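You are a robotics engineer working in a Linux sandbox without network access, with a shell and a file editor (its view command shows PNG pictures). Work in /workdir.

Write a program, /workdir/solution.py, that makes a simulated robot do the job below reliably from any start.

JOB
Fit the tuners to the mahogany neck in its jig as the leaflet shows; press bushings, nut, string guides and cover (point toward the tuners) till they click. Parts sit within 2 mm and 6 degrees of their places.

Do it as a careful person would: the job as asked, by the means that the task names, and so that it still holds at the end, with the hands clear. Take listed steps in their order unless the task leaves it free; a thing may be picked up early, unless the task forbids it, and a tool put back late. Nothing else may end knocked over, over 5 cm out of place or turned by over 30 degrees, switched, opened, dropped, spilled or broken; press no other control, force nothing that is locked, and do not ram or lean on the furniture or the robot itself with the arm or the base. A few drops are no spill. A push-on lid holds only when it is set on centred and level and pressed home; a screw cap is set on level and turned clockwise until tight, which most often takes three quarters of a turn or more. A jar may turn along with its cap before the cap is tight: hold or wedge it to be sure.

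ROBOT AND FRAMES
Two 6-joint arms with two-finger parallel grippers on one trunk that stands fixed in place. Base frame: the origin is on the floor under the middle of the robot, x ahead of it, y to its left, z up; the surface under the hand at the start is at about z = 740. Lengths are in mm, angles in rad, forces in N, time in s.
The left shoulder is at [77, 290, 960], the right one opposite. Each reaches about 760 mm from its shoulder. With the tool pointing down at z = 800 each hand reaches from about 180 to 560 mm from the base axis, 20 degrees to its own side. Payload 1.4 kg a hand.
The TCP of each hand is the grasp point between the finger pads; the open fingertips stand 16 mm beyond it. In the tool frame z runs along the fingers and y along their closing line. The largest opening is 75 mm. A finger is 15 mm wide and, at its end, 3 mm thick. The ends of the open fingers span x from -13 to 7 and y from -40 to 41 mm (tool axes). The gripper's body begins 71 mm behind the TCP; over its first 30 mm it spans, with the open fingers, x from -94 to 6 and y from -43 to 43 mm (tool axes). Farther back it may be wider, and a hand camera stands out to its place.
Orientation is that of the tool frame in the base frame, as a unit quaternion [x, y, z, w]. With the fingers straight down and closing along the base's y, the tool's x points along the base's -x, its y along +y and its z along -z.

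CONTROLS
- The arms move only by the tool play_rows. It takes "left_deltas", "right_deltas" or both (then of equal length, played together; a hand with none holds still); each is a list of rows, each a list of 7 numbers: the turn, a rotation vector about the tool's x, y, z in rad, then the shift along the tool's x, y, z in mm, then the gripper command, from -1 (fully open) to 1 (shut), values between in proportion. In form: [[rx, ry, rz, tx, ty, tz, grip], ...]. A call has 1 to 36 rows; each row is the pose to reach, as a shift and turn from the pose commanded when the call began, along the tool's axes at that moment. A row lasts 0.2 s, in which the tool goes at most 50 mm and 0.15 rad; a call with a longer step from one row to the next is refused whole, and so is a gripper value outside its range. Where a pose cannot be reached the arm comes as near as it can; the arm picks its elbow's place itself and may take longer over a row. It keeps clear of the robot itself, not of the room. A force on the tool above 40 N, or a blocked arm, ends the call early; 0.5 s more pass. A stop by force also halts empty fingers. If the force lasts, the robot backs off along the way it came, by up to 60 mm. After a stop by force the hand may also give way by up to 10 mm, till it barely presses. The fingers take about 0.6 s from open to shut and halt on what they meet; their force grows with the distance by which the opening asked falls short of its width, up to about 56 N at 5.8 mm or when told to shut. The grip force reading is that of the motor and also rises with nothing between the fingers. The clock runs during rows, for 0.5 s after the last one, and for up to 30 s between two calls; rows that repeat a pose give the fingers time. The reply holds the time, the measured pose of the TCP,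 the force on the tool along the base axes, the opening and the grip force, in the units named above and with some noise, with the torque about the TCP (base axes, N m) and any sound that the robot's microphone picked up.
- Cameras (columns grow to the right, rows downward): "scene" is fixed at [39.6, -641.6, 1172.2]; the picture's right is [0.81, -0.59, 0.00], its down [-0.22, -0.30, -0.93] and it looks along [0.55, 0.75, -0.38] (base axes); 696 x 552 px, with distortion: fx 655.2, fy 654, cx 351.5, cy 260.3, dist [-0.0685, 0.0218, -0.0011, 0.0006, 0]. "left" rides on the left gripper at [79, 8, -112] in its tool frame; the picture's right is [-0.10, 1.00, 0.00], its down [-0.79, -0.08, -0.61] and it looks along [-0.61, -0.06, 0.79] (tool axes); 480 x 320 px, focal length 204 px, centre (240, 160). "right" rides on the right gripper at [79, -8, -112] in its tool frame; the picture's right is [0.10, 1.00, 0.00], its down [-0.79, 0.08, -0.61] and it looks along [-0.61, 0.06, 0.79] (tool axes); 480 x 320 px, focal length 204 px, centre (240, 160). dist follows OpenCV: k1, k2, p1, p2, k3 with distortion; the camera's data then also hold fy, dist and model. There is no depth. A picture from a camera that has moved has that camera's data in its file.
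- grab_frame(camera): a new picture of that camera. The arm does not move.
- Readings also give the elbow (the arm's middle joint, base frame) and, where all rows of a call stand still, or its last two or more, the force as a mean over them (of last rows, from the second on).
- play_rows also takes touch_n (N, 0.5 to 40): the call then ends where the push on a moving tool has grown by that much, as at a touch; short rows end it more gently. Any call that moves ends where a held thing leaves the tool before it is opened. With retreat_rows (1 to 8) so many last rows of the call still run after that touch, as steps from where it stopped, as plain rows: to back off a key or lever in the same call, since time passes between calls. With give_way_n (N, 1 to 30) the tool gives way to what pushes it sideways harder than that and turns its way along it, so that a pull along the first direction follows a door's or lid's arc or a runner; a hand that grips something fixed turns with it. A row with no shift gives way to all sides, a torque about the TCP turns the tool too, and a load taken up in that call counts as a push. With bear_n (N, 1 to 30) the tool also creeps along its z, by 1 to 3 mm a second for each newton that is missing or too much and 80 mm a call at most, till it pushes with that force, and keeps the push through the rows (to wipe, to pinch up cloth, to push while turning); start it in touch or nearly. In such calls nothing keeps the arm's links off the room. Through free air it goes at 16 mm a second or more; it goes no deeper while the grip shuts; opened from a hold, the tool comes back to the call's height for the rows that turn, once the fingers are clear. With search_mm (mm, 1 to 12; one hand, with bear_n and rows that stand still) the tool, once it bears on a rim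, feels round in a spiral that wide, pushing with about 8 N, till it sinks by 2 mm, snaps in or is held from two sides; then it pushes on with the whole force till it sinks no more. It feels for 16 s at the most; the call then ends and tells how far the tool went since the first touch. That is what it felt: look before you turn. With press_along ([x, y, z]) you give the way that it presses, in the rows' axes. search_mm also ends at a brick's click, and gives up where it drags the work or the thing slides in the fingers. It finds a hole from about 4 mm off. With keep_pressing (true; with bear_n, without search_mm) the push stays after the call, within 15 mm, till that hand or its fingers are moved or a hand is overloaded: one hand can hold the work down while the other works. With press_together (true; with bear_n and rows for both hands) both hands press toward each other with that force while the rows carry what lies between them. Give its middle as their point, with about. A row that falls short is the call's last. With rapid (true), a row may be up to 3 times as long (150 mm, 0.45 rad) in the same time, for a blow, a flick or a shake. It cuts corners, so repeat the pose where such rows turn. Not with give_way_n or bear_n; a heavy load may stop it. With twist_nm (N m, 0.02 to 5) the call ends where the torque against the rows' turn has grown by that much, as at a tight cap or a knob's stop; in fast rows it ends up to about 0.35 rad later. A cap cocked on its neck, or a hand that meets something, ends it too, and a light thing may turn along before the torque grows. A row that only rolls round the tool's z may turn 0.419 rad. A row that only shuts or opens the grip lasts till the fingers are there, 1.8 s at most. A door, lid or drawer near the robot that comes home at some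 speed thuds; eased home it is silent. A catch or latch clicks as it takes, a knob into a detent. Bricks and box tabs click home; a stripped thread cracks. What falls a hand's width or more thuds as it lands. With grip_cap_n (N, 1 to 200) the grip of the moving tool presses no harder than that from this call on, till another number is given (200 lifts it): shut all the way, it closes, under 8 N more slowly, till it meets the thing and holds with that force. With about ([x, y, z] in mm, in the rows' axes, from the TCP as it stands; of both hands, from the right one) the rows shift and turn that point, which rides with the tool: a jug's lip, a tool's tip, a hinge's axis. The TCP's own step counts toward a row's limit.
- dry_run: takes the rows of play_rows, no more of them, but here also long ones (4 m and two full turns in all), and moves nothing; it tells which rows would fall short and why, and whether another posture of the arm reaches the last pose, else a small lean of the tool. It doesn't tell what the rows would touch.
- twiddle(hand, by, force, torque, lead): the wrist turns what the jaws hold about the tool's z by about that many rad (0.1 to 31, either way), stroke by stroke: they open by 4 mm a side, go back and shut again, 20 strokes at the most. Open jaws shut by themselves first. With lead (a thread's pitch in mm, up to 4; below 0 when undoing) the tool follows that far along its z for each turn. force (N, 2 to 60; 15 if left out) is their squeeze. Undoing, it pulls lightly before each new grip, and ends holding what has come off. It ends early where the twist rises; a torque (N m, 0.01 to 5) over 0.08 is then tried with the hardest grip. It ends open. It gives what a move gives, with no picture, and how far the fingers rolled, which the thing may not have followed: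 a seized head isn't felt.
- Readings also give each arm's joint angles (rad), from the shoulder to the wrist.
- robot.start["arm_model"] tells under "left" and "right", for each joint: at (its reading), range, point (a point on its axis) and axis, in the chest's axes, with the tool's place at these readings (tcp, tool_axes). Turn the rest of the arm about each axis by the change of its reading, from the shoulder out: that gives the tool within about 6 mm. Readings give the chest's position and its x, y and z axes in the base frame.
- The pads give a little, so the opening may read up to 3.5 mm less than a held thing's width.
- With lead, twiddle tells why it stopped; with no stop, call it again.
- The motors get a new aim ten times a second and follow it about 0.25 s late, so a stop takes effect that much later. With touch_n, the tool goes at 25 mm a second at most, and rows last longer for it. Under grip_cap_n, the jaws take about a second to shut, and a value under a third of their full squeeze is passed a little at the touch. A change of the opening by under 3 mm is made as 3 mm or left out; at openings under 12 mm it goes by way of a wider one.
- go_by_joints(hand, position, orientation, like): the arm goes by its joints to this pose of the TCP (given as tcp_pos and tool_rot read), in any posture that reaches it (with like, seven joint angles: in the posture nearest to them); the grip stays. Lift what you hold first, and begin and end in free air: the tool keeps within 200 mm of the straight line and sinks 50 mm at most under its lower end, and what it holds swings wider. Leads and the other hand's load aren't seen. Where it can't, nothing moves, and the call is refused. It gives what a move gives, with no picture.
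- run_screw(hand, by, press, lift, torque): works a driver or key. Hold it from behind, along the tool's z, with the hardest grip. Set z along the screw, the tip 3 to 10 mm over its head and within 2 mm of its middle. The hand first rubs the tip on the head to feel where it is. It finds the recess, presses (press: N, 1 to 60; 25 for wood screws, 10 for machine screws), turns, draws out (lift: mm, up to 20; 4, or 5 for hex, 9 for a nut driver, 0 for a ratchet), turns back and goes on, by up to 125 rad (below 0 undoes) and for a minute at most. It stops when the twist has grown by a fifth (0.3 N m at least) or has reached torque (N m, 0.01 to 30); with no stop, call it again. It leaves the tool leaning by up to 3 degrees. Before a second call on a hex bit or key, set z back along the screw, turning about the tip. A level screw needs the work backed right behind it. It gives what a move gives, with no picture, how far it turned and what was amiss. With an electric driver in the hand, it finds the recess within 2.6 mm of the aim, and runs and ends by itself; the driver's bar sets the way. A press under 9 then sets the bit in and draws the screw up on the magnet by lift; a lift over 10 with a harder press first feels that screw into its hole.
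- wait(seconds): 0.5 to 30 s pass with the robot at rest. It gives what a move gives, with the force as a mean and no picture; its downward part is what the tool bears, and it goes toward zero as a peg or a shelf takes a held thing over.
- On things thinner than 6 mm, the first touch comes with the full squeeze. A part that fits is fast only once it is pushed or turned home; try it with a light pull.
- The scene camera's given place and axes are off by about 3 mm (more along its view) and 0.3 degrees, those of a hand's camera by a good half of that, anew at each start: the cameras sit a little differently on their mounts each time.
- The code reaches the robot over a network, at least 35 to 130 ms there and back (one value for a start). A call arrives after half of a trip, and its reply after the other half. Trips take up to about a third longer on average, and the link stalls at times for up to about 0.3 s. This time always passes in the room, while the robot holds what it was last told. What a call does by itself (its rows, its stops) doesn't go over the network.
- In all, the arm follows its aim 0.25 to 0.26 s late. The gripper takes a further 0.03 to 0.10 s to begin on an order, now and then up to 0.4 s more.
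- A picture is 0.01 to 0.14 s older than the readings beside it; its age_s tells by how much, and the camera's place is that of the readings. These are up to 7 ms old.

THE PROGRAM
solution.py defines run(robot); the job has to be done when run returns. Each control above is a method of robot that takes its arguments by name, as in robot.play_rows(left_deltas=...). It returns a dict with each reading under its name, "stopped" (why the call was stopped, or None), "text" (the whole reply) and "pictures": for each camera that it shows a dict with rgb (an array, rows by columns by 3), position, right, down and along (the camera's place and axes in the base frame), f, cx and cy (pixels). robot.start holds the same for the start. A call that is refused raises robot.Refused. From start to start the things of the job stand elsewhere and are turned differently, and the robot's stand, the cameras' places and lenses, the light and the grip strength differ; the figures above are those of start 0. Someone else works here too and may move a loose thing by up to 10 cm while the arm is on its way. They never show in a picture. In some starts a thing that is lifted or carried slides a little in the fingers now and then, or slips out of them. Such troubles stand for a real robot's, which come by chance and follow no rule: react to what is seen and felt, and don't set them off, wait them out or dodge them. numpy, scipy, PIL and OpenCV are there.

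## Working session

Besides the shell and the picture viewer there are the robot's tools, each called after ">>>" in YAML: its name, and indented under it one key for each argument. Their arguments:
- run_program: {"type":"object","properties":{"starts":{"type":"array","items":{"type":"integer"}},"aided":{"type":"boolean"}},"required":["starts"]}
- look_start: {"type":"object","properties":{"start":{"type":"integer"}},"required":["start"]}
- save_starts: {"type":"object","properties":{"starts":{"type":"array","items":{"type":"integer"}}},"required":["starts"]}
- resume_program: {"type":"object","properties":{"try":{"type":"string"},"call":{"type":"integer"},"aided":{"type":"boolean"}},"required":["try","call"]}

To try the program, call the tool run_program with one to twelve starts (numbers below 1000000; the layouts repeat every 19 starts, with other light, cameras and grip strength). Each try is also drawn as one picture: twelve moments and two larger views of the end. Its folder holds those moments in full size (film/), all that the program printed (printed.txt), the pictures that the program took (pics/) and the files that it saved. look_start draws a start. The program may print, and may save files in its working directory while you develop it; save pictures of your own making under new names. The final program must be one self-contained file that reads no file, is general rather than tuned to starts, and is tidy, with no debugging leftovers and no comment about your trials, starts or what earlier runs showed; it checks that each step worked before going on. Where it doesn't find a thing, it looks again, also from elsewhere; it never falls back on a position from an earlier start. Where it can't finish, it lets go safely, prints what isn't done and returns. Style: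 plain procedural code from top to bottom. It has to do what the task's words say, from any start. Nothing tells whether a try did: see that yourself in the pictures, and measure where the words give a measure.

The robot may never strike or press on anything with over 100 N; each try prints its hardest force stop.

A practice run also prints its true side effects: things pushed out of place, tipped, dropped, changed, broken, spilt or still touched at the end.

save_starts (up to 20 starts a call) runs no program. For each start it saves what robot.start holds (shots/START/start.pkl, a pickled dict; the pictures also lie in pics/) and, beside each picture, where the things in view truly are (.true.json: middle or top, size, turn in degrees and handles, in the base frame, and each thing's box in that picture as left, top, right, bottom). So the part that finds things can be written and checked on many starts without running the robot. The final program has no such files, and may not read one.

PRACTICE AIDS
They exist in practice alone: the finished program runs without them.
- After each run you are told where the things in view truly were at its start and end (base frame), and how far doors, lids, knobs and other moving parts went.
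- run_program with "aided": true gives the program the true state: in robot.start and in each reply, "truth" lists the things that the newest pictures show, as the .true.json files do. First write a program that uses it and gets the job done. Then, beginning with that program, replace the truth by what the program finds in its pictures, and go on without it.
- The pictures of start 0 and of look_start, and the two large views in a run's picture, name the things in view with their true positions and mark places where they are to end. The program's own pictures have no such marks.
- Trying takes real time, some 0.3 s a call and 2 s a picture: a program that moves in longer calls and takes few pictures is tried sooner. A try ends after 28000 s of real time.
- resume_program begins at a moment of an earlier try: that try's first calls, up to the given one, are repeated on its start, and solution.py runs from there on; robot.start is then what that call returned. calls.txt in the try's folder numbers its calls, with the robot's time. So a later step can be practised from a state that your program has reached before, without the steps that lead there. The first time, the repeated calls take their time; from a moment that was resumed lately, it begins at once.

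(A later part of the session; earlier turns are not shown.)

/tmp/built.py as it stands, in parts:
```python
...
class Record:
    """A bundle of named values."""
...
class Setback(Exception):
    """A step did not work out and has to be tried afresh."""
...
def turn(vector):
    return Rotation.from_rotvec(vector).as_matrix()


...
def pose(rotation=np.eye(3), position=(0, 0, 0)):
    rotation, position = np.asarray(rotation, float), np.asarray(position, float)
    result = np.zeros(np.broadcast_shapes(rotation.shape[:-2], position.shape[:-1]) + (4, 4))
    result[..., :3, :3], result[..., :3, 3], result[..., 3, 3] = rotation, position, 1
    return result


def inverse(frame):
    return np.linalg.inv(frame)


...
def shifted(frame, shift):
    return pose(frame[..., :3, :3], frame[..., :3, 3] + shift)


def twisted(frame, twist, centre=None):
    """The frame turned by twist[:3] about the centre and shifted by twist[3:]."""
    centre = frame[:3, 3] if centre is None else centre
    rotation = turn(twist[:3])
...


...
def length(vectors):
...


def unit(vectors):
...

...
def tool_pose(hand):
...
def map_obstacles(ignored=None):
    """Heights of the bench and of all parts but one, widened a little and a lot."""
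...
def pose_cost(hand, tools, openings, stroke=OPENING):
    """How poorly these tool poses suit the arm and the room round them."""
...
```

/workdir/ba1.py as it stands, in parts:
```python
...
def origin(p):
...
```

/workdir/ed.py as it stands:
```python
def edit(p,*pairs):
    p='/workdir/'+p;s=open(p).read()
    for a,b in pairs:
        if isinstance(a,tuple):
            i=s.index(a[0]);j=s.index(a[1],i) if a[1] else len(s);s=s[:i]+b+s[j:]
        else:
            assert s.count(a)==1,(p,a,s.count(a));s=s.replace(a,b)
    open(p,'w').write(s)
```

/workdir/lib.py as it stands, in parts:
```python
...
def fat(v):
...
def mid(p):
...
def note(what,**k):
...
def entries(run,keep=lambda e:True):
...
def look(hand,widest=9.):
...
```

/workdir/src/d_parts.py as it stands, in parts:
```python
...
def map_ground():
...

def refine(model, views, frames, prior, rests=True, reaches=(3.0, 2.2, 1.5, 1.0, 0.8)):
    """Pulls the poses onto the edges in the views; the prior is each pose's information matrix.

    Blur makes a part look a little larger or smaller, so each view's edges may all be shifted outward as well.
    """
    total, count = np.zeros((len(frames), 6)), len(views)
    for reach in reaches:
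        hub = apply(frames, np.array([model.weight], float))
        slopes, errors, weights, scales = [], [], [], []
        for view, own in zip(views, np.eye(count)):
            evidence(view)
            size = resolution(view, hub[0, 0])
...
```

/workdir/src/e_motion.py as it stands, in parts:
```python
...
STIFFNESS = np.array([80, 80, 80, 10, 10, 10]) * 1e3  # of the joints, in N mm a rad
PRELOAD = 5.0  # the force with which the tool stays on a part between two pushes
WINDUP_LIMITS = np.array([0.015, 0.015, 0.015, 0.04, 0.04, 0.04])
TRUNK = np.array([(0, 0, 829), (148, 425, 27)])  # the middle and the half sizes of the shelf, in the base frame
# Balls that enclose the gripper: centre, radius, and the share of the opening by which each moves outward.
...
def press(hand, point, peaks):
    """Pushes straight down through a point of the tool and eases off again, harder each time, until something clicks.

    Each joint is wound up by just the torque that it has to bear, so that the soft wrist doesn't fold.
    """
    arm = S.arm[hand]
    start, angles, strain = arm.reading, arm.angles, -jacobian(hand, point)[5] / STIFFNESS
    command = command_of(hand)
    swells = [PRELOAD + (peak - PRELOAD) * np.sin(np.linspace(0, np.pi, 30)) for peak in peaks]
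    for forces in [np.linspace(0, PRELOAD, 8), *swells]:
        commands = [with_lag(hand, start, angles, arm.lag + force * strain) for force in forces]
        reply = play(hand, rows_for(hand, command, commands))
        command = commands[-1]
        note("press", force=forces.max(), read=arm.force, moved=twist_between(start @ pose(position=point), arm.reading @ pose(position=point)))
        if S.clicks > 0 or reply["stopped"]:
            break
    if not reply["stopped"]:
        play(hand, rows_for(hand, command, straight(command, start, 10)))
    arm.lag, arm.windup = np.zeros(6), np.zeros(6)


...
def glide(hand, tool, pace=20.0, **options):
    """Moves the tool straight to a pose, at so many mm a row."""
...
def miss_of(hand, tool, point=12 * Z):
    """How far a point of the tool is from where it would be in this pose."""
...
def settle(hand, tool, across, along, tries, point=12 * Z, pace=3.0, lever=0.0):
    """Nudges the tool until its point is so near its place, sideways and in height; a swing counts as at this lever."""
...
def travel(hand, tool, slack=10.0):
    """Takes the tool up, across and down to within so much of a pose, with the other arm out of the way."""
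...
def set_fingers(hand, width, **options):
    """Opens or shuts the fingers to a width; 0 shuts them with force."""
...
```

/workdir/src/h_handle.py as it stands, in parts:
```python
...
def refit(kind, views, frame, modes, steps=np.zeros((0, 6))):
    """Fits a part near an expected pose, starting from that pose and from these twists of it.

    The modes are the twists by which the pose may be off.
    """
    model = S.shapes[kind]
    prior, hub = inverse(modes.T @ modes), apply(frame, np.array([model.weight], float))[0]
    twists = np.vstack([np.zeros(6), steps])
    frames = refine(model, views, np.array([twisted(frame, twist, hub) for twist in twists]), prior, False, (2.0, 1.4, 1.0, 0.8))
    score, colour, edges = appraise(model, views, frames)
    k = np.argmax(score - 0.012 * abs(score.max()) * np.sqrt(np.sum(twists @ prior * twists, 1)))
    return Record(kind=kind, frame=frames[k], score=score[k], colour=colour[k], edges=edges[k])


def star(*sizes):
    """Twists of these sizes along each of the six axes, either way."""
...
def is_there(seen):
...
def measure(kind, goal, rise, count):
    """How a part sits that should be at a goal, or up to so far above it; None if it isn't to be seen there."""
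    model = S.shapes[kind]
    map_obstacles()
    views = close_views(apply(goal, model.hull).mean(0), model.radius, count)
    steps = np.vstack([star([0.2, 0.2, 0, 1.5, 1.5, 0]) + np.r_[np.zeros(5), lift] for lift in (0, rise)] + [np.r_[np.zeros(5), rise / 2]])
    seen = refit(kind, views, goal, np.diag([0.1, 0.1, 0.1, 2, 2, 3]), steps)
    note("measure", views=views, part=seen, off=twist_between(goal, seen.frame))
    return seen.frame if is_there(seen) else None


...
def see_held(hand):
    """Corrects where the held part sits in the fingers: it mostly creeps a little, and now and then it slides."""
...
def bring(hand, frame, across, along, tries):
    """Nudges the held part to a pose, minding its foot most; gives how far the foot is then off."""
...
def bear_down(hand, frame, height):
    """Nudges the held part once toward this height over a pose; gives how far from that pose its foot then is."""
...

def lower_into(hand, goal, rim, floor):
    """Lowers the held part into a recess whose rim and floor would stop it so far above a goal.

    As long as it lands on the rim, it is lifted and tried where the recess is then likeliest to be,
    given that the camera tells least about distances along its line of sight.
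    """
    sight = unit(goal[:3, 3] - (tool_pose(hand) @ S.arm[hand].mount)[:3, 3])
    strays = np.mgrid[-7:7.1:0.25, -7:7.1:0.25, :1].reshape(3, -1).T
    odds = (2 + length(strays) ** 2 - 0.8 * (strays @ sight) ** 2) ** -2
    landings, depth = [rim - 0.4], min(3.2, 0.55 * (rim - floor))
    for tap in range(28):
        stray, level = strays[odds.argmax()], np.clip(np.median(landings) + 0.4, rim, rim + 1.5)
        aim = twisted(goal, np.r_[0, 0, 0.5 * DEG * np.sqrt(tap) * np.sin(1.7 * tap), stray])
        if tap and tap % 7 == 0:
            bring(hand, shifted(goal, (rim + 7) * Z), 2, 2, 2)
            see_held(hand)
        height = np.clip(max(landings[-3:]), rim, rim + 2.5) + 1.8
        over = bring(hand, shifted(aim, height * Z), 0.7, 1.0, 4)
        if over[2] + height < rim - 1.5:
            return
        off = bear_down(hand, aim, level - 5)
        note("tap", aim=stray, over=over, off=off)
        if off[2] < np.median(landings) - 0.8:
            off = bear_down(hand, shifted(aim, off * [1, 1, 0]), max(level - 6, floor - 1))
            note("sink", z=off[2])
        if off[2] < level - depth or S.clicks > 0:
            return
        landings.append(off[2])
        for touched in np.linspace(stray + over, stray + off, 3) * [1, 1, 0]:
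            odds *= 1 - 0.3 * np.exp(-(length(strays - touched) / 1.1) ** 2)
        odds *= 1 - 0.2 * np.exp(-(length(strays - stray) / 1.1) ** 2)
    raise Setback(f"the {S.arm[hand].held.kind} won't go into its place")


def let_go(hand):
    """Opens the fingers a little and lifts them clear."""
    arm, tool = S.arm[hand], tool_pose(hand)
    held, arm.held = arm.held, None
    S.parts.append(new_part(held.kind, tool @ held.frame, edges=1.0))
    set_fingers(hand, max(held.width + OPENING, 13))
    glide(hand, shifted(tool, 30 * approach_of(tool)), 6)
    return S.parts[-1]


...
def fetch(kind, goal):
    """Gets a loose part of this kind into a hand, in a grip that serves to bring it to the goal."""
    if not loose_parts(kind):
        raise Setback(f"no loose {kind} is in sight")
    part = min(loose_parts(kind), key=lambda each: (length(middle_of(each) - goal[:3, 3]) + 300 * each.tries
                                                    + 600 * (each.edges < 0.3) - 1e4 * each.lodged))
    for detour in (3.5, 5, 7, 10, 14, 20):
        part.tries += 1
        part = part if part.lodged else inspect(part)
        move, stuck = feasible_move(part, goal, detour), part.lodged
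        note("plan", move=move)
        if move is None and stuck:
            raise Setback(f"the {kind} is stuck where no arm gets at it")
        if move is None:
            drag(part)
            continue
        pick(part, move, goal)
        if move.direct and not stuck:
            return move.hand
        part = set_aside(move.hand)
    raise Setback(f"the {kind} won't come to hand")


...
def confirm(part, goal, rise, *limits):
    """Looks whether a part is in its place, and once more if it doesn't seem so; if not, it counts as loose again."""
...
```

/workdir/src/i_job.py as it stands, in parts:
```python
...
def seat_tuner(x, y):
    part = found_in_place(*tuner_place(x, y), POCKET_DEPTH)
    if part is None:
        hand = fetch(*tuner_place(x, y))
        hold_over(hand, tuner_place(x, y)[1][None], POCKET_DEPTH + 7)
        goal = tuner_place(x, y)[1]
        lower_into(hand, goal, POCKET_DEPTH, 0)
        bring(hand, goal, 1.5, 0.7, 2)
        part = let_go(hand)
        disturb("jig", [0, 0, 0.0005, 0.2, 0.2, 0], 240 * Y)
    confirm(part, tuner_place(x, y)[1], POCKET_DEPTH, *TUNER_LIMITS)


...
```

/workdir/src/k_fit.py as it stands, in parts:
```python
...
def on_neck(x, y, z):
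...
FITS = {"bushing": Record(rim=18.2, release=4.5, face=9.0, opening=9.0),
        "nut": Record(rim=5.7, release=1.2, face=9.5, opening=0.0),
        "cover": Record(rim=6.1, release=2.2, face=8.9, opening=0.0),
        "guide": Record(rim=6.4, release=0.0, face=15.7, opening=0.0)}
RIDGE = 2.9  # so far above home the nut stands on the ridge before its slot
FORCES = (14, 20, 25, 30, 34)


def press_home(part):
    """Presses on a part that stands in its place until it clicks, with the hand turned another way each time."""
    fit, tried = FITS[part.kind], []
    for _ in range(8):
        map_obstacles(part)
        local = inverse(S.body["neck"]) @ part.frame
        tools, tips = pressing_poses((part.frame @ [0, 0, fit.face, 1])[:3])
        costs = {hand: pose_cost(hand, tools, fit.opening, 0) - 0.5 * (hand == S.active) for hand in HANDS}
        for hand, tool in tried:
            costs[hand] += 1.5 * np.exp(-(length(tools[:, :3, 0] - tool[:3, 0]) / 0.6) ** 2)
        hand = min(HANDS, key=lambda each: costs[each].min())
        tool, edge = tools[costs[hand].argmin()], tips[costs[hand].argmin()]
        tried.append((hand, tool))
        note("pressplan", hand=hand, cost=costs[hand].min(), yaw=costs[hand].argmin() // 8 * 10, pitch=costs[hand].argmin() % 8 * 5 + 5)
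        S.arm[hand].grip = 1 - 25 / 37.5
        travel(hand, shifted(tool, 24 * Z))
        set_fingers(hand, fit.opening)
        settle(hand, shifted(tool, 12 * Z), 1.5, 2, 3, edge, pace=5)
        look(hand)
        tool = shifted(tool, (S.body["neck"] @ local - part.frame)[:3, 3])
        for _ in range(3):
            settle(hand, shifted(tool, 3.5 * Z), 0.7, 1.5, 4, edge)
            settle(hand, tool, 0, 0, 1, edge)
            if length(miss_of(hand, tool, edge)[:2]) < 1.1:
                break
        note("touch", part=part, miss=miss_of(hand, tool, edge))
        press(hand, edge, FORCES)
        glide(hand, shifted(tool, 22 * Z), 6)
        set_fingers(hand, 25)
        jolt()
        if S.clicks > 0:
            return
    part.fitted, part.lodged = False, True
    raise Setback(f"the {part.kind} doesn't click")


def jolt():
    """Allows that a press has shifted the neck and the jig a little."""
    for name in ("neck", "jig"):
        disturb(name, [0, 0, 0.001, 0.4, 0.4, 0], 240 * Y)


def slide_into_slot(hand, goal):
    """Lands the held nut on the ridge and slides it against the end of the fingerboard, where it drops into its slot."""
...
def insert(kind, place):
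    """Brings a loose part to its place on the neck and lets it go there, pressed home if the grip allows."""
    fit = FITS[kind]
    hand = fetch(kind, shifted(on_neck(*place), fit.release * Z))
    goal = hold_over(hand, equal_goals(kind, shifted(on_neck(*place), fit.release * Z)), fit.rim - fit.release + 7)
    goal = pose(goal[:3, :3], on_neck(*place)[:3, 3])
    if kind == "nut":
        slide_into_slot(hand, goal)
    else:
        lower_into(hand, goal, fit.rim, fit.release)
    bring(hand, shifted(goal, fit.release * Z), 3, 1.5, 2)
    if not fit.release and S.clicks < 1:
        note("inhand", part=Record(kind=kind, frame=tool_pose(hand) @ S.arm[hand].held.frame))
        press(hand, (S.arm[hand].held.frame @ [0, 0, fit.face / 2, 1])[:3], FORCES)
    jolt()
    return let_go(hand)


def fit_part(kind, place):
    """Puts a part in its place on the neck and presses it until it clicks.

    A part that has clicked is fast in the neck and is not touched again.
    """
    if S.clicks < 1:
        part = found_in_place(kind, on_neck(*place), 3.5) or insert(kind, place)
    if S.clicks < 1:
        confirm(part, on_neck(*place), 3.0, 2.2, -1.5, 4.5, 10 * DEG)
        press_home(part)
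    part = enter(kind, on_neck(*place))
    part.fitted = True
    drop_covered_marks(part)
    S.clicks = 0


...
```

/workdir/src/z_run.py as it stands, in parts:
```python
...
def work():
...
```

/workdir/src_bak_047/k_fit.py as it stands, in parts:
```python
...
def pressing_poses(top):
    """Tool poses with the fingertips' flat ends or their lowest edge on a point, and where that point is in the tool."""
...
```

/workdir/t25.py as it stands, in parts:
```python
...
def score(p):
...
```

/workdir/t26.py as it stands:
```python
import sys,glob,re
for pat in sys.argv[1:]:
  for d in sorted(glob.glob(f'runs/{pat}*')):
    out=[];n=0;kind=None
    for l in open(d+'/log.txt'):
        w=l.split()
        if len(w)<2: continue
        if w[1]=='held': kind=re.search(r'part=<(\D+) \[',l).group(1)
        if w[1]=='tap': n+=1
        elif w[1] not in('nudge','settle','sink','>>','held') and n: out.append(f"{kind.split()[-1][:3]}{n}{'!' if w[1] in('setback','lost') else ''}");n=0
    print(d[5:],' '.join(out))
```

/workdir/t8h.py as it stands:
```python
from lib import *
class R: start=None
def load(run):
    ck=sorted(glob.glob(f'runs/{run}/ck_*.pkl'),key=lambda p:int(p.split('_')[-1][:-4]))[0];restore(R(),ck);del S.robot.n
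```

```bash
cd /workdir && cp src_bak_056/d_parts.py src/d_parts.py && grep -n 'refine(' src/*.py && python - <<'E'
from ed import edit
edit('src/d_parts.py',('''def refine(model, views, frames, prior, rests=True, reaches=(3.0, 2.2, 1.5, 1.0, 0.8)):
    """Pulls the poses onto the edges in the views; the prior is each pose's information matrix."""
    total = np.zeros((len(frames), 6))
''','''def refine(model, views, frames, prior, twists=0.0, rests=True, reaches=(3.0, 2.2, 1.5, 1.0, 0.8)):
    """Pulls the poses onto the edges in the views.

    The prior is each pose's information matrix, and the twists tell how far each pose starts from the expected one.
    """
    total = np.zeros((len(frames), 6)) + twists
'''))
edit('src/h_handle.py',('prior, False, (2.0, 1.4, 1.0, 0.8))','prior, twists, False, (2.0, 1.4, 1.0, 0.8))'),
('''    k = np.argmax(score - 0.012 * abs(score.max()) * np.sqrt(np.sum(twists @ prior * twists, 1)))
''','''    k = np.argmax(score - 0.012 * abs(score.max()) * np.sqrt(np.sum(twists @ prior * twists, 1)))
'''))
E
cat > t31.py <<'E'
# re-runs held / before fits with the present code, and lists measure results
import lib
from t8h import *
import os
NAME={'bushing':'bushing','far tuner':'bass','near tuner':'treble','nut':'nut','cover':'cover','guide':'guide'}
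def near(e,p,c,lim=7):
    T=[np.array(t['centre']) for t in e['truth'] or [] if NAME[p.kind] in t['name']]
    if not T: return None
    d=[mid(p)+c-t for t in T];k=np.argmin(length(np.array(d)));return d[k] if length(d[k])<lim else None
rows={}
for d in sorted(sum((glob.glob(f'runs/{p}*') for p in sys.argv[1:]),[])):
    run=os.path.basename(d);load(run);c=S.origin.copy()
    E=list(entries(run,lambda e:e['what'] in('measure','held','before')))
    for lim in(18,5,3):
        D=[near(e,e['part'],c,lim) for e in E if e['what']=='measure' and e['part'].edges>.3];D=[x for x in D if x is not None]
        if D: c=c-np.median(D,0)
    for e in E:
        S.body=e['body'];map_ground();p=e['part']
        if e['what']=='measure': print(p.kind.split()[-1][:3],'c%.2f e%.2f'%(p.colour,p.edges),'ok' if near(e,p,c,2.5) is not None else 'BAD',end='; ');continue
        if e['what']=='held' and not(length(p.frame[:2,3])<130 and p.frame[2,3]>765): continue
        V=[fat(e['view'])];s=unit(mid(p)-V[0].camera[:3,3]);l=unit(np.cross(Z,s));M=np.array([s,l,np.cross(s,l)])
        ch=e['change'];F0=pose(turn(-ch[:3])@p.frame[:3,:3],p.frame[:3,3]-ch[3:])
        if e['what']=='held':
            tool=V[0].camera@inverse(S.arm[V[0].hand].mount);S.arm[V[0].hand].held=Record(kind=p.kind,frame=inverse(tool)@F0)
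            lib.look=lambda h:V[0];lib.tool_pose=lambda h:tool
            try: see_held(V[0].hand)
            except Setback: continue
            F=tool@S.arm[V[0].hand].held.frame
        else: F=refit(p.kind,V,F0,np.diag([0.01,0.01,0.02,1,1,0.1]),star([0,0,0,2,2,0])).frame
        for tag,G in(('prior',F0),('old',p.frame),('new',F)):
            r=near(e,Record(kind=p.kind,frame=G),c)
            if r is not None: rows.setdefault((e['what'],p.kind.split()[-1],tag),[]).append(M@r)
    print()
for k in sorted(rows):
    R=np.array(rows[k])
    if len(R)>3: print(k,len(R),R.mean(0),R.std(0))
E
python t31.py 055 057 051_start0
```

```text
src/d_parts.py:344:def refine(model, views, frames, prior, rests=True, reaches=(3.0, 2.2, 1.5, 1.0, 0.8)):
src/d_parts.py:411:        frames = refine(model, views, frames, prior)
src/h_handle.py:83:    frames = refine(model, views, np.array([twisted(frame, twist, hub) for twist in twists]), prior, False, (2.0, 1.4, 1.0, 0.8))
tun c0.76 e0.43 ok; tun c0.75 e0.38 ok; tun c0.82 e0.43 ok; tun c0.71 e0.44 ok; tun c0.83 e0.46 ok; tun c0.80 e0.47 ok; bus c0.67 e0.32 ok; bus c0.58 e0.35 ok; bus c0.59 e0.38 ok; bus c0.53 e0.49 ok; bus c0.55 e0.36 ok; bus c0.61 e0.40 ok; nut c-0.76 e0.34 BAD; nut c0.17 e0.71 ok; cov c-0.77 e0.26 BAD; cov c-0.64 e0.15 BAD; cov c0.92 e0.63 ok; gui c-0.50 e0.20 BAD; gui c-0.47 e0.17 BAD; gui c0.67 e0.38 ok; 
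tun c0.87 e0.52 ok; tun c0.79 e0.56 ok; tun c0.86 e0.55 ok; tun c0.78 e0.54 ok; tun c0.81 e0.51 ok; tun c0.73 e0.54 ok; bus c0.66 e0.34 ok; bus c0.63 e0.33 ok; bus c0.62 e0.38 ok; bus c0.68 e0.41 ok; bus c0.64 e0.40 ok; bus c-0.70 e0.21 BAD; bus c-0.68 e0.18 BAD; bus c-0.68 e0.20 BAD; bus c-0.69 e0.19 BAD; bus c-0.68 e0.19 BAD; bus c-0.68 e0.20 BAD; bus c-0.71 e0.20 BAD; bus c-0.69 e0.17 BAD; bus c-0.68 e0.18 BAD; bus c-0.72 e0.19 BAD; bus c-0.70 e0.16 BAD; bus c-0.73 e0.17 BAD; bus c-0.69 e0.20 BAD; 
tun c0.87 e0.56 ok; tun c0.84 e0.57 ok; tun c0.83 e0.54 ok; tun c0.80 e0.54 ok; tun c0.78 e0.53 ok; tun c-0.57 e0.13 BAD; tun c0.77 e0.54 ok; bus c0.65 e0.37 ok; bus c0.57 e0.38 ok; bus c0.67 e0.36 ok; bus c-0.61 e0.18 BAD; bus c-0.70 e0.20 BAD; bus c-0.69 e0.19 BAD; bus c-0.57 e0.20 BAD; bus c-0.61 e0.19 BAD; bus c-0.60 e0.20 BAD; bus c-0.58 e0.18 BAD; bus c-0.62 e0.24 BAD; bus c-0.67 e0.20 BAD; bus c-0.60 e0.19 BAD; bus c-0.57 e0.19 BAD; bus c-0.62 e0.24 BAD; bus c-0.62 e0.21 BAD; 
tun c0.86 e0.52 ok; tun c0.71 e0.53 ok; tun c0.81 e0.52 ok; tun c0.76 e0.50 ok; tun c0.84 e0.50 ok; tun c-0.56 e0.11 BAD; tun c0.80 e0.53 ok; bus c0.59 e0.40 ok; bus c0.63 e0.37 ok; bus c0.64 e0.38 ok; bus c-0.68 e0.23 BAD; bus c-0.69 e0.19 BAD; bus c-0.64 e0.20 BAD; bus c-0.66 e0.22 BAD; bus c-0.64 e0.18 BAD; bus c-0.67 e0.20 BAD; bus c-0.66 e0.22 BAD; bus c-0.63 e0.21 BAD; bus c-0.62 e0.20 BAD; bus c-0.66 e0.20 BAD; bus c-0.71 e0.25 BAD; bus c-0.66 e0.19 BAD; bus c-0.66 e0.19 BAD; 
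tun c0.85 e0.50 ok; tun c0.92 e0.51 ok; tun c-0.47 e0.11 BAD; tun c0.78 e0.51 ok; tun c0.77 e0.51 ok; tun c0.83 e0.52 ok; tun c0.80 e0.46 ok; bus c0.66 e0.36 ok; bus c0.58 e0.35 ok; bus c0.59 e0.33 ok; bus c-0.73 e0.19 BAD; bus c-0.71 e0.18 BAD; bus c-0.71 e0.18 BAD; bus c-0.73 e0.19 BAD; bus c-0.71 e0.19 BAD; bus c-0.72 e0.17 BAD; bus c-0.74 e0.19 BAD; bus c-0.74 e0.19 BAD; bus c-0.73 e0.18 BAD; bus c-0.74 e0.16 BAD; bus c-0.73 e0.19 BAD; bus c-0.70 e0.17 BAD; bus c-0.74 e0.17 BAD; 
bus c0.67 e0.41 ok; bus c0.68 e0.40 ok; bus c0.21 e0.18 BAD; 
('before', 'bushing', 'new') 28 [ 0.22  0.06 -0.01] [0.98 0.7  0.57]
('before', 'bushing', 'old') 28 [ 0.21  0.08 -0.01] [0.97 0.7  0.58]
('before', 'bushing', 'prior') 28 [ 0.09 -0.02 -0.18] [0.89 0.67 0.6 ]
('before', 'tuner', 'new') 34 [ 0.23 -0.33 -0.26] [0.49 0.52 0.42]
('before', 'tuner', 'old') 34 [ 0.17 -0.38 -0.29] [0.51 0.8  0.47]
('before', 'tuner', 'prior') 34 [ 0.08 -0.24 -0.31] [0.47 0.78 0.43]
('held', 'bushing', 'new') 25 [ 1.24  0.06 -0.21] [1.16 0.43 0.43]
('held', 'bushing', 'old') 25 [ 1.58  0.07 -0.18] [1.18 0.42 0.43]
('held', 'bushing', 'prior') 25 [ 1.09  0.1  -0.13] [1.09 0.45 0.86]
('held', 'tuner', 'new') 33 [-0.28 -0.2  -0.25] [1.32 0.48 0.43]
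('held', 'tuner', 'old') 33 [-0.25 -0.23 -0.3 ] [1.43 0.55 0.46]
('held', 'tuner', 'prior') 33 [ 0.02 -0.08 -0.33] [1.43 0.43 1.26]
```

```bash
cd /workdir && python - <<'E'
from ed import edit
edit('src/e_motion.py',('''    swells = [PRELOAD + (peak - PRELOAD) * np.sin(np.linspace(0, np.pi, 30)) for peak in peaks]
''','''    peaks = np.unique(np.minimum(peaks, MOST_STRAIN / abs(strain[:3]).max()))
    swells = [PRELOAD + (peak - PRELOAD) * np.sin(np.linspace(0, np.pi, 30)) for peak in peaks]
'''),('PRELOAD = 5.0  # the force with which the tool stays on a part between two pushes\n','''PRELOAD = 5.0  # the force with which the tool stays on a part between two pushes
MOST_STRAIN = 0.183  # in rad; an arm whose big joints are wound up farther counts as blocked
'''))
edit('src/h_handle.py',(('def lower_into(','def let_go('),'''def lower_into(hand, goal, rim, floor):
    """Lowers the held part into a recess, from its rim down to a floor, both so far above a goal.

    As long as it lands on the rim, it is lifted and tried where the recess is then likeliest to be,
    given that the camera tells least about distances along its line of sight.
    """
    sight = unit(goal[:3, 3] - (tool_pose(hand) @ S.arm[hand].mount)[:3, 3])
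    strays = np.mgrid[-7:7.1:0.25, -7:7.1:0.25, :1].reshape(3, -1).T
    odds = (2 + length(strays - 0.5 * sight * [1, 1, 0]) ** 2 - 0.8 * (strays @ sight - 0.5 * sight[:2] @ sight[:2]) ** 2) ** -2
    landings, depth = [rim - 0.4], min(3.2, 0.55 * (rim - floor))
    for tap in range(28):
        stray, level = strays[odds.argmax()], np.clip(np.median(landings) + 0.4, rim, rim + 1.5)
        aim = twisted(goal, np.r_[0, 0, 0.5 * DEG * np.sqrt(tap) * np.sin(1.7 * tap), stray])
        if tap and tap % 7 == 0:
            bring(hand, shifted(goal, (rim + 7) * Z), 2, 2, 2)
            see_held(hand)
        over = bring(hand, shifted(aim, (level + 1.8) * Z), 0.7, 1.0, 4) + (level + 1.8) * Z
        off = over if over[2] < level - depth else bear_down(hand, aim, level - 5)
        if off[2] > level + 0.4:
            off = bear_down(hand, aim, level - 5)
        note("tap", aim=stray, over=over, off=off)
        if off[2] < level - 1.2:
            off = bear_down(hand, shifted(aim, off * [1, 1, 0]), max(level - 6, floor - 1))
            note("sink", z=off[2])
        if (off[2] < level - depth and bring(hand, shifted(goal, floor * Z), 3, 1.5, 3)[2] < 3.8) or S.clicks > 0:
            return
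        landings.append(max(off[2], rim - 1.5))
        for touched in [stray, *np.linspace(stray + over, stray + off, 3) * [1, 1, 0]]:
            odds *= 1 - (0.9 if off[2] < level - depth else 0.27) * np.exp(-(length(strays - touched) / 1.1) ** 2)
    raise Setback(f"the {S.arm[hand].held.kind} won't go into its place")


'''),
('''    return seen.frame if is_there(seen) else None
''','''    return seen.frame if is_there(seen) and seen.edges > 0.21 and seen.colour + 2 * seen.edges > 0.85 else None
'''),
('''        if move is None and stuck:
            raise''','''        if move is None and stuck:
            part.lodged = False
            raise'''))
edit('src/k_fit.py',(('def press_home(','def jolt('),'''def press_home(part):
    """Presses on a part that stands in its place, with the hand turned otherwise than in earlier attempts."""
    fit, local = FITS[part.kind], inverse(S.body["neck"]) @ part.frame
    map_obstacles(part)
    tools, tips = pressing_poses((part.frame @ [0, 0, fit.face, 1])[:3])
    costs = {hand: pose_cost(hand, tools, fit.opening, 0) - 0.5 * (hand == S.active) for hand in HANDS}
    for hand, tool in part.failed:
        costs[hand] += 1.5 * np.exp(-(length(tools[:, :3, 0] - tool[:3, 0]) / 0.6) ** 2)
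    hand = min(HANDS, key=lambda each: costs[each].min())
    tool, edge = tools[costs[hand].argmin()], tips[costs[hand].argmin()]
    part.failed.append((hand, tool))
    note("pressplan", hand=hand, cost=costs[hand].min(), yaw=costs[hand].argmin() // 8 * 10, pitch=costs[hand].argmin() % 8 * 5 + 5)
    S.arm[hand].grip = 1 - 25 / 37.5
    travel(hand, shifted(tool, 24 * Z))
    set_fingers(hand, fit.opening)
    settle(hand, shifted(tool, 12 * Z), 1.5, 2, 3, edge, pace=5)
    look(hand)
    tool = shifted(tool, (S.body["neck"] @ local - part.frame)[:3, 3])
    for _ in range(3):
        settle(hand, shifted(tool, 3.5 * Z), 0.7, 1.5, 4, edge)
        settle(hand, tool, 0, 0, 1, edge)
        if length(miss_of(hand, tool, edge)[:2]) < 1.1:
            break
    note("touch", part=part, miss=miss_of(hand, tool, edge))
    press(hand, edge, FORCES)
    glide(hand, shifted(tool, 22 * Z), 6)
    set_fingers(hand, 25)
    jolt()


'''),
('''    if kind == "nut":
        slide_into_slot(hand, goal)
    else:
        lower_into(hand, goal, fit.rim, fit.release)
    bring(hand, shifted(goal, fit.release * Z), 3, 1.5, 2)
''','''    if kind == "nut":
        slide_into_slot(hand, goal)
        bring(hand, shifted(goal, fit.release * Z), 3, 1.5, 2)
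    else:
        lower_into(hand, goal, fit.rim, fit.release)
'''),
('''    if S.clicks < 1:
        confirm(part, on_neck(*place), 3.0, 2.2, -1.5, 4.5, 10 * DEG)
        press_home(part)
''','''    for attempt in range(6):
        if S.clicks < 1 and attempt % 2 == 0:
            confirm(part, on_neck(*place), 3.0, 2.2, -1.5, 4.5, 10 * DEG)
        if S.clicks < 1:
            part.fitted = False
            press_home(part)
    if S.clicks < 1:
        part.lodged, part.failed = True, []
        raise Setback(f"the {kind} doesn't click")
'''),('FORCES = (14, 20, 25, 30, 34)','FORCES = (14, 20, 25, 29, 33)'))
edit('src/i_job.py',('''        bring(hand, goal, 1.5, 0.7, 2)
''','''        bring(hand, goal, 1.5, 0.7, 1)
'''))
E
python mk.py - <<'E'
work()
E
```

```text
(no output)
```

>>> run_program:
  starts: [13,9,2,3]
  aided: true

```text
start 13: the program ran to its end; ended at 2265 s after 1852 calls; force stops 0; side effects: none; picture: runs/059_start13/film.png
truly, at the start (base frame, mm): mahogany neck middle [652.0, 197.0, 777.0], turned -90.0 degrees; bass side tuner middle [416.0, -144.0, 767.0], turned -177.0 degrees; bass side tuner middle [518.0, -119.0, 763.0], turned -105.0 degrees; bass side tuner middle [715.0, -213.0, 758.0], turned -129.0 degrees; treble side tuner middle [418.0, -244.0, 767.0], turned -4.0 degrees; treble side tuner middle [475.0, -265.0, 767.0], turned 119.0 degrees; treble side tuner middle [590.0, -299.0, 760.0], turned -122.0 degrees; tuner bushing middle [414.0, 40.0, 753.0], turned -144.0 degrees; tuner bushing middle [410.0, 159.0, 753.0], turned 79.0 degrees; tuner bushing middle [442.0, -56.0, 746.0], turned -7.0 degrees; tuner bushing middle [376.0, 234.0, 744.0], turned 63.0 degrees; tuner bushing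 middle [382.0, -34.0, 746.0], turned -33.0 degrees; tuner bushing middle [448.0, 162.0, 744.0], turned -123.0 degrees; bone nut middle [412.0, 405.0, 754.0], turned -90.0 degrees; truss rod cover middle [412.0, 339.0, 754.0], turned -90.0 degrees; string guide middle [466.0, 223.0, 744.0], turned 170.0 degrees
truly, at the end (base frame, mm): mahogany neck middle [542.0, 222.0, 783.0], turned -90.0 degrees; bass side tuner middle [578.0, -19.0, 777.0], turned -90.0 degrees; bass side tuner middle [578.0, -59.0, 777.0], turned -90.0 degrees; bass side tuner middle [578.0, 21.0, 777.0], turned -90.0 degrees; treble side tuner middle [507.0, -19.0, 777.0], turned 90.0 degrees; treble side tuner middle [507.0, -59.0, 777.0], turned 90.0 degrees; treble side tuner middle [506.0, 21.0, 777.0], turned 90.0 degrees; tuner bushing middle [564.0, -15.0, 783.0], turned -147.0 degrees; tuner bushing middle [564.0, 25.0, 783.0], turned 150.0 degrees; tuner bushing middle [564.0, -55.0, 783.0], turned 35.0 degrees; tuner bushing middle [522.0, 25.0, 783.0], turned 39.0 degrees; tuner bushing middle [522.0, -55.0, 783.0], turned -153.0 degrees; tuner bushing middle [522.0, -15.0, 783.0], turned -166.0 degrees; bone nut middle [543.0, 88.0, 795.0], turned -90.0 degrees; truss rod cover middle [543.0, 58.0, 783.0], turned -90.0 degrees; string guide middle [524.0, 55.0, 786.0], turned 31.0 degrees
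a tuner: the near tuner isn't where it was
the neck: the neck doesn't lie true
bushing 2: the bushing doesn't sit in its place
the nut: the nut isn't in the fingers as it should be
the nut: the nut has slid in the fingers
All parts are fitted.
1852 1243s

start 9: the program ran to its end; ended at 4087 s after 3244 calls; force stops 0; side effects: none; picture: runs/059_start9/film.png
truly, at the start (base frame, mm): mahogany neck middle [661.0, 160.0, 777.0], turned -90.0 degrees; bass side tuner middle [462.0, -184.0, 767.0], turned 70.0 degrees; bass side tuner middle [542.0, -220.0, 767.0], turned -95.0 degrees; bass side tuner middle [638.0, -207.0, 767.0], turned -46.0 degrees; treble side tuner middle [459.0, -293.0, 767.0], turned -35.0 degrees; treble side tuner middle [555.0, -276.0, 767.0], turned -175.0 degrees; treble side tuner middle [626.0, -357.0, 762.0], turned -155.0 degrees; tuner bushing middle [418.0, 195.0, 753.0], turned 150.0 degrees; tuner bushing middle [406.0, 226.0, 754.0], turned 86.0 degrees; tuner bushing middle [409.0, 115.0, 753.0], turned 93.0 degrees; tuner bushing middle [435.0, -25.0, 753.0], turned 5.0 degrees; tuner bushing middle [394.0, -24.0, 753.0], turned -77.0 degrees; tuner bushing middle [398.0, -80.0, 753.0], turned 77.0 degrees; bone nut middle [387.0, 370.0, 751.0], turned -179.0 degrees; truss rod cover middle [441.0, 280.0, 751.0], turned 140.0 degrees; string guide middle [449.0, 164.0, 748.0], turned 16.0 degrees
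truly, at the end (base frame, mm): mahogany neck middle [542.0, 171.0, 783.0], turned -90.0 degrees; bass side tuner middle [578.0, -69.0, 777.0], turned -90.0 degrees; bass side tuner middle [578.0, -109.0, 777.0], turned -90.0 degrees; bass side tuner middle [578.0, -29.0, 777.0], turned -90.0 degrees; treble side tuner middle [506.0, -69.0, 777.0], turned 90.0 degrees; treble side tuner middle [506.0, -109.0, 777.0], turned 90.0 degrees; treble side tuner middle [506.0, -29.0, 777.0], turned 90.0 degrees; tuner bushing middle [563.0, -26.0, 783.0], turned -82.0 degrees; tuner bushing middle [521.0, -26.0, 783.0], turned 117.0 degrees; tuner bushing middle [520.0, -66.0, 783.0], turned 76.0 degrees; tuner bushing middle [562.0, -106.0, 783.0], turned 33.0 degrees; tuner bushing middle [562.0, -66.0, 783.0], turned -128.0 degrees; tuner bushing middle [520.0, -106.0, 783.0], turned -90.0 degrees; bone nut middle [542.0, 38.0, 795.0], turned -91.0 degrees; truss rod cover middle [542.0, 7.0, 783.0], turned -90.0 degrees; string guide middle [523.0, 4.0, 786.0], turned -92.0 degrees
bushing 4: the bushing doesn't sit in its place
bushing 5: the bushing isn't in the fingers as it should be
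bushing 5: the bushing isn't where it was
bushing 6: no loose bushing is in sight
bushing 6: the bushing isn't where it was
bushing 6: no loose bushing is in sight
bushing 6: no loose bushing is in sight
bushing 6: the bushing won't go into its place
the nut: the nut has slid in the fingers
the nut: the nut has slid in the fingers
the nut: the left hand didn't get to its place
the cover: the cover isn't in the fingers as it should be
string guide 1: the guide isn't in the fingers as it should be
string guide 1: the guide isn't where it was
string guide 1: the guide has slid in the fingers
string guide 2: the guide isn't where it was
string guide 2: the guide isn't where it was
string guide 2: no arm gets at the guide
string guide 2: the guide isn't where it was
string guide 2: the guide isn't where it was
string guide 2: the guide isn't in the fingers as it should be
All parts are fitted.
3244 1862s

start 2: the program ran to its end; ended at 2705 s after 2059 calls; force stops 0; side effects: none; picture: runs/059_start2/film.png
truly, at the start (base frame, mm): mahogany neck middle [483.0, 54.0, 777.0], turned -89.0 degrees; bass side tuner middle [189.0, -406.0, 761.0], turned 96.0 degrees; bass side tuner middle [268.0, -287.0, 767.0], turned -23.0 degrees; bass side tuner middle [509.0, -311.0, 758.0], turned -26.0 degrees; treble side tuner middle [252.0, -386.0, 767.0], turned -178.0 degrees; treble side tuner middle [345.0, -394.0, 767.0], turned 90.0 degrees; treble side tuner middle [463.0, -431.0, 767.0], turned -159.0 degrees; tuner bushing middle [246.0, 16.0, 744.0], turned -74.0 degrees; tuner bushing middle [247.0, -118.0, 744.0], turned 151.0 degrees; tuner bushing middle [229.0, 106.0, 753.0], turned 141.0 degrees; tuner bushing middle [182.0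, -117.0, 746.0], turned 107.0 degrees; tuner bushing middle [212.0, -167.0, 753.0], turned -90.0 degrees; tuner bushing middle [179.0, -181.0, 744.0], turned -90.0 degrees; bone nut middle [214.0, 244.0, 751.0], turned 86.0 degrees; truss rod cover middle [176.0, 192.0, 746.0], turned -119.0 degrees; string guide middle [243.0, 180.0, 744.0], turned 127.0 degrees
truly, at the end (base frame, mm): mahogany neck middle [342.0, 71.0, 783.0], turned -90.0 degrees; bass side tuner middle [378.0, -130.0, 777.0], turned -90.0 degrees; bass side tuner middle [378.0, -209.0, 777.0], turned -90.0 degrees; bass side tuner middle [378.0, -169.0, 777.0], turned -90.0 degrees; treble side tuner middle [306.0, -209.0, 777.0], turned 90.0 degrees; treble side tuner middle [306.0, -169.0, 777.0], turned 90.0 degrees; treble side tuner middle [306.0, -129.0, 777.0], turned 90.0 degrees; tuner bushing middle [363.0, -166.0, 783.0], turned -145.0 degrees; tuner bushing middle [363.0, -206.0, 783.0], turned -89.0 degrees; tuner bushing middle [321.0, -166.0, 783.0], turned -66.0 degrees; tuner bushing middle [321.0, -126.0, 783.0], turned -104.0 degrees; tuner bushing middle [321.0, -206.0, 783.0], turned 155.0 degrees; tuner bushing middle [363.0, -126.0, 783.0], turned 155.0 degrees; bone nut middle [342.0, -63.0, 795.0], turned -90.0 degrees; string guide middle [244.0, 64.0, 744.0], turned -90.0 degrees; tuner board middle [345.0, -355.0, 744.0], turned -90.0 degrees
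bushing 3: the bushing won't go into its place
bushing 6: no arm gets at the bushing
bushing 6: no arm gets at the bushing
bushing 6: no arm gets at the bushing
bushing 6: the bushing has slid in the fingers
the nut: the nut doesn't sit in its place
the cover: no arm gets at the cover
the cover: no arm gets at the cover
the cover: no arm gets at the cover
the cover: no arm gets at the cover
the cover: no arm gets at the cover
the cover: the left hand didn't get to its place
the cover: the left hand didn't get to its place
the cover: no arm gets at the cover
the cover: no arm gets at the cover
the cover: no arm gets at the cover
the cover: no arm gets at the cover
the cover: no arm gets at the cover
the cover: no arm gets at the cover
the cover: no arm gets at the cover
Not done: the cover, string guide 1, string guide 2, the last check of the neck
2059 1317s

start 3: the program ran to its end; ended at 3716 s after 3223 calls; force stops 0; side effects: none; picture: runs/059_start3/film.png
truly, at the start (base frame, mm): mahogany neck middle [564.0, 230.0, 777.0], turned -92.0 degrees; bass side tuner middle [321.0, -118.0, 761.0], turned 115.0 degrees; bass side tuner middle [505.0, -292.0, 767.0], turned -173.0 degrees; bass side tuner middle [578.0, -176.0, 768.0], turned 123.0 degrees; treble side tuner middle [386.0, -302.0, 762.0], turned -169.0 degrees; treble side tuner middle [445.0, -244.0, 767.0], turned 90.0 degrees; treble side tuner middle [580.0, -239.0, 767.0], turned 118.0 degrees; tuner bushing middle [328.0, -53.0, 753.0], turned -88.0 degrees; tuner bushing middle [264.0, 269.0, 744.0], turned 118.0 degrees; tuner bushing middle [332.0, 79.0, 753.0], turned -94.0 degrees; tuner bushing middle [279.0, 186.0, 744.0], turned -88.0 degrees; tuner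 bushing middle [342.0, -13.0, 746.0], turned 180.0 degrees; tuner bushing middle [278.0, 77.0, 744.0], turned -38.0 degrees; bone nut middle [305.0, 326.0, 751.0], turned -147.0 degrees; truss rod cover middle [305.0, 366.0, 754.0], turned -85.0 degrees; string guide middle [320.0, 409.0, 753.0], turned -165.0 degrees
truly, at the end (base frame, mm): mahogany neck middle [441.0, 221.0, 783.0], turned -91.0 degrees; bass side tuner middle [474.0, 21.0, 777.0], turned -90.0 degrees; bass side tuner middle [474.0, -19.0, 777.0], turned -90.0 degrees; tuner bushing middle [459.0, 24.0, 783.0], turned -107.0 degrees; bone nut middle [305.0, 326.0, 751.0], turned -157.0 degrees; truss rod cover middle [305.0, 366.0, 754.0], turned -85.0 degrees; string guide middle [320.0, 409.0, 753.0], turned -170.0 degrees; string guide middle [322.0, 133.0, 753.0], turned -33.0 degrees; fittings board middle [312.0, 170.0, 748.0], turned -90.0 degrees; neck jig middle [440.0, 222.0, 755.0], turned -90.0 degrees; tuner board middle [445.0, -205.0, 744.0], turned -90.0 degrees
the neck: the neck doesn't lie true
bushing 1: the bushing doesn't sit in its place
bushing 1: the bushing isn't where it was
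bushing 1: the bushing won't go into its place
bushing 5: the bushing isn't in the fingers as it should be
bushing 5: the bushing isn't in the fingers as it should be
bushing 6: no loose bushing is in sight
bushing 6: no loose bushing is in sight
bushing 6: the bushing isn't where it was
bushing 6: no loose bushing is in sight
bushing 6: no loose bushing is in sight
bushing 6: no loose bushing is in sight
bushing 6: no loose bushing is in sight
bushing 6: no loose bushing is in sight
bushing 6: no loose bushing is in sight
bushing 6: no loose bushing is in sight
bushing 6: no loose bushing is in sight
bushing 6: no loose bushing is in sight
bushing 6: no loose bushing is in sight
bushing 6: no loose bushing is in sight
Not done: bushing 6, the nut, the cover, string guide 1, string guide 2, the last check of the neck
3223 1775s
```

```bash
cd /workdir && cat > sb.sh <<'E'
#!/bin/bash
# sb.sh RUN lo hi : condensed log
awk -v a=$2 -v b=$3 '$1>=a && $1<=b' runs/$1/log.txt | grep -v ' nudge \| settle \| press force\| carried \| jig moved\| seated ' | sed -e 's/np.float64//g; s/  */ /g; s/\[ /[/g; s/ \]/]/g; s/views\?=//; s/part=//; s/change=/ch=/; s/ slid=False.*//; s/move=hand=//; s/trouble=//' | cut -c1-${4:-150}
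E
chmod +x sb.sh; python t26.py 059; grep -h 'setback\|checkpoint' runs/059_start3/log.txt | cut -c1-60 | head -24 | tr '\n' ';'; ./sb.sh 059_start3 560 900 | grep -v ' tap '
```

```text
059_start13 tun1 tun3 tun9 tun1 tun1 tun1 bus10 bus1 bus1 bus1 bus2 bus2 bus3 cov7 gui1 gui1
059_start2 tun1 tun1 tun1 tun1 tun1 tun1 bus2 bus1 bus28! bus2 bus1 bus1 bus1
059_start3 tun1 tun3 tun7 tun1 tun2 tun1 bus11 bus28! bus1 bus5 bus1 bus1 bus1
059_start9 tun3 tun1 tun2 tun1 tun1 tun3 bus2 bus2 bus1 bus1 bus1 bus1 bus28! bus2 cov1 gui3 gui19
93 checkpoint name=finding the things;135 checkpoint name=a tuner;221 checkpoint name=a tuner;301 checkpoint name=a tuner;348 checkpoint name=a tuner;399 checkpoint name=a tuner;442 checkpoint name=a tuner;451 checkpoint name=the tuners;534 setback trouble=the neck doesn't lie true;565 checkpoint name=the neck;713 setback trouble=the bushing doesn't sit in its place;746 setback trouble=the bushing isn't where it was;985 setback trouble=the bushing won't go into its place;1087 checkpoint name=bushing 1;1170 checkpoint name=bushing 2;1234 checkpoint name=bushing 3;1302 checkpoint name=bushing 4;1325 setback trouble=the bushing isn't in the fingers as it ;1435 setback trouble=the bushing isn't in the fingers as it ;1584 checkpoint name=bushing 5;1680 setback trouble=no loose bushing is in sight;1796 setback trouble=no loose bushing is in sight;1924 setback trouble=the bushing isn't where it was;2061 setback trouble=no loose bushing is in sight;565 neck m365/144,m163/65,m288/191,m184/151 off=[0.3 0.4 0.1],[1.3 0.4 0.4],[2.5 0.4 0.8] neck=[0.1 0. -0.3 0.4 2.2 770.4] truth_=[([444.0, 222.0, 783
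565 checkpoint name=the neck
575 inspect m105/19,m153/11 <bushing [-104.8 4.7 744.6] t67 c0.79 e0.38> found=<bushing [-103.9 5.2 744.2] t63 c0.75 e0.22>
579 plan right width=14.10 direct=True cost=5.73
583 before m190/30 <bushing [-104.8 4.6 744.2] t63 c0.75 e0.41> ch=[-0. 0.2 0.4 -0.9 -0.6 0.]
599 shut miss=[-0.2 1. -0.2 1.5 0.8 -0.2] width=13.10
607 held m13/2 <bushing [21.3 -38.2 802.] t0 c0.79 e0.36> ch=[-0.1 -0. -0. 0.1 -0.2 0.3]
613 sink z=11.79
622 sink z=13.50
631 sink z=12.02
657 held m9/1 <bushing [23.8 -34.8 807.5] t0 c0.76 e0.44> ch=[-0.1 -0. -0. 0.1 -0.2 -0.]
662 sink z=11.13
677 sink z=12.72
692 measure m65/19,m100/1 <bushing [22.4 -38.6 777.8] t5 c-0.02 e0.16> off=[-4.5 1.9 0.8 1.3 -0.8 -0.6]
713 measure m124/30,m102/2,m168/27,m59/3 <bushing [22.3 -37.9 780.5] t3 c0.05 e0.14> off=[1.1 2.6 -0.9 1.2 -0.1 2.1]
713 setback the bushing doesn't sit in its place
736 measure m92/9,m178/79 <bushing [19. -39. 777.5] t16 c-0.51 e0.28> off=[-2.4 -16. 0.8 2.8 -0.6 -0.8]
746 inspect m163/67,m112/5 <bushing [25.7 -37.2 785.3] t1 c0.00 e1.00> found=
746 setback the bushing isn't where it was
778 recount m63/27,m164/61,m382/158,m177/78 found=<guide [42.6 -31.1 785.8] t73 c0.33 e0.21>,<guide [58.1 18.1 741.5] t73 c0.41 e0.19>
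788 measure m96/59,m105/3 <bushing [17.3 -37.7 778.6] t4 c-0.35 e0.22> off=[3.5 -0. 0.6 1.6 0.6 0.3]
799 inspect m99/29,m169/46 <bushing [-114.5 -35. 749.2] t0 c0.77 e0.51> found=<bushing [-114.6 -35.2 749.4] t0 c0.81 e0.45>
801 plan right width=14.10 direct=True cost=1.18
806 before m145/43 <bushing [-114.5 -35.3 749.4] t0 c0.76 e0.55> ch=[0.1 0. 0.1 0.1 -0.1 -0.]
819 shut miss=[0.1 -0.3 0.3 -1.2 -0.8 -0.7] width=13.10
826 held m245/132 <bushing [15.7 -38.8 802.1] t0 c0.15 e0.54> ch=[-0.1 0.1 -0. 0.1 0.1 0.]
832 sink z=15.35
838 sink z=13.81
847 sink z=16.88
853 sink z=14.19
871 held m240/129 <bushing [15.5 -39.9 801.] t1 c0.20 e0.52> ch=[-0.1 0.1 0. 0. 0. -0.]
879 sink z=16.15
885 sink z=16.36
895 sink z=14.00
```

```bash
cd /workdir && ./sb.sh 059_start3 607 680 | grep ' tap \| sink'; cat > t10.py <<'E'
# t10.py RUN name lo hi : moves of things, by the truth
import sys;from lib import *
run=sys.argv[1];name=sys.argv[2];lo=int(sys.argv[3]) if len(sys.argv)>3 else 0;hi=int(sys.argv[4]) if len(sys.argv)>4 else 1e9
seen=set()
for e in entries(run,lambda e:lo<=e['call']<=hi):
    r=[(*map(int,t['centre']),int(t.get('yaw') or 0) if len(sys.argv)>5 else '',t.get('tilt')) for t in e.get('truth') or [] if name in t['name']]
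    new=[x for x in r if x not in seen];seen|=set(r)
    if new: print(e['call'],e['what'],*['(%s)'%' '.join(str(a) for a in x if a!='') for x in new],end='; ')
print()
E
python t10.py 059_start3 bushing 575 830; python t10.py 059_start3 'side tuner' 560 1000;  python t10.py 059_start3 'mahog' 440 1000 y; python show.py 059_start3 held,measure,inspect 600 830
```

```text
612 tap aim=[0.5 -0.2 0.] over=[0.4 -0.1 19.9] off=[0.2 0.1 16.1]
613 sink z=11.79
621 tap aim=[-1.2 0.5 0.] over=[-4.1 -0.9 16.9] off=[-2.7 -1.4 12.5]
622 sink z=13.50
630 tap aim=[2.2 -1.2 0.] over=[-0.1 0.1 21.2] off=[1.9 2.5 17.]
631 sink z=12.02
639 tap aim=[-0.5 -1.2 0.] over=[-1.1 0.4 20.5] off=[1.1 1.3 17.8]
644 tap aim=[-2.2 1.8 0.] over=[-0.2 0.9 20.] off=[0.6 1. 17.3]
649 tap aim=[0.8 -2. 0.] over=[-0.7 -1.1 19.6] off=[0.3 0.4 17.9]
654 tap aim=[-0.2 1.8 0.] over=[-0.8 0.5 19.4] off=[0.7 -0.7 17.2]
661 tap aim=[2.2 0.5 0.] over=[-0.6 0.2 19.8] off=[0.6 -0.1 16.6]
662 sink z=11.13
670 tap aim=[-2.5 1.2 0.] over=[-1.3 -0.8 19.4] off=[0.6 2.7 17.9]
673 tap aim=[-0.8 -1.2 0.] over=[-0.3 -0.3 19.5] off=[1.4 1.7 18.1]
676 tap aim=[2.2 -2.8 0.] over=[0.3 -0.5 20.6] off=[0.8 -1.1 12.6]
677 sink z=12.72
575 inspect (328 -53 753 0) (264 269 744 180) (332 79 753 0) (279 186 744 0) (342 -13 746 67) (278 77 744 0); 607 held (327 -53 753 0) (331 79 753 0) (462 -56 806 10); 612 tap (463 -56 799 9); 613 sink (463 -56 794 10); 621 tap (458 -56 794 10); 622 sink (459 -56 795 10); 630 tap (467 -55 799 9); 631 sink (468 -55 794 9); 639 tap (463 -56 800 8); 644 tap (461 -53 800 10); 649 tap (463 -58 800 9); 654 tap (463 -54 800 9); 657 held (465 -53 811 9); 661 tap (465 -55 799 8); 662 sink (466 -56 794 8); 670 tap (460 -51 800 9); 673 tap (463 -55 800 8); 676 tap (465 -59 795 9); 692 measure (468 -57 788 0); 819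 shut (326 -54 754 4); 826 held (456 -57 807 4); 
565 neck (478 -59 777 0) (478 21 777 0) (478 -19 777 0) (407 21 777 0) (406 -59 777 0) (407 -19 777 0); 612 tap (406 -19 777 0); 621 tap (473 -60 778 0) (474 21 777 0) (474 -19 777 0) (403 22 777 0) (401 -59 777 0) (402 -18 777 0); 622 sink (473 -60 777 0); 630 tap (474 -60 777 0) (402 -58 777 0); 639 tap (473 -19 777 0) (402 -19 777 0); 670 tap (402 22 777 0) (401 -58 777 0) (401 -19 777 0); 846 tap (473 -59 777 0); 932 sink (474 -59 777 0); 
442 measure (564 230 777 -92 0); 483 carried (564 230 778 -92 0); 485 carried (556 230 801 -92 2); 487 carried (546 230 828 -90 1); 489 carried (440 223 827 -90 1); 496 carried (441 221 815 -90 0); 499 carried (442 220 802 -90 0); 502 carried (444 221 794 -90 1); 505 carried (443 222 787 -90 0); 508 carried (443 222 786 -90 0); 534 neck (444 222 783 -90 0); 621 tap (441 222 784 -91 0); 622 sink (441 222 783 -91 0); 630 tap (442 222 783 -91 0); 692 measure (441 221 783 -91 0); 
```

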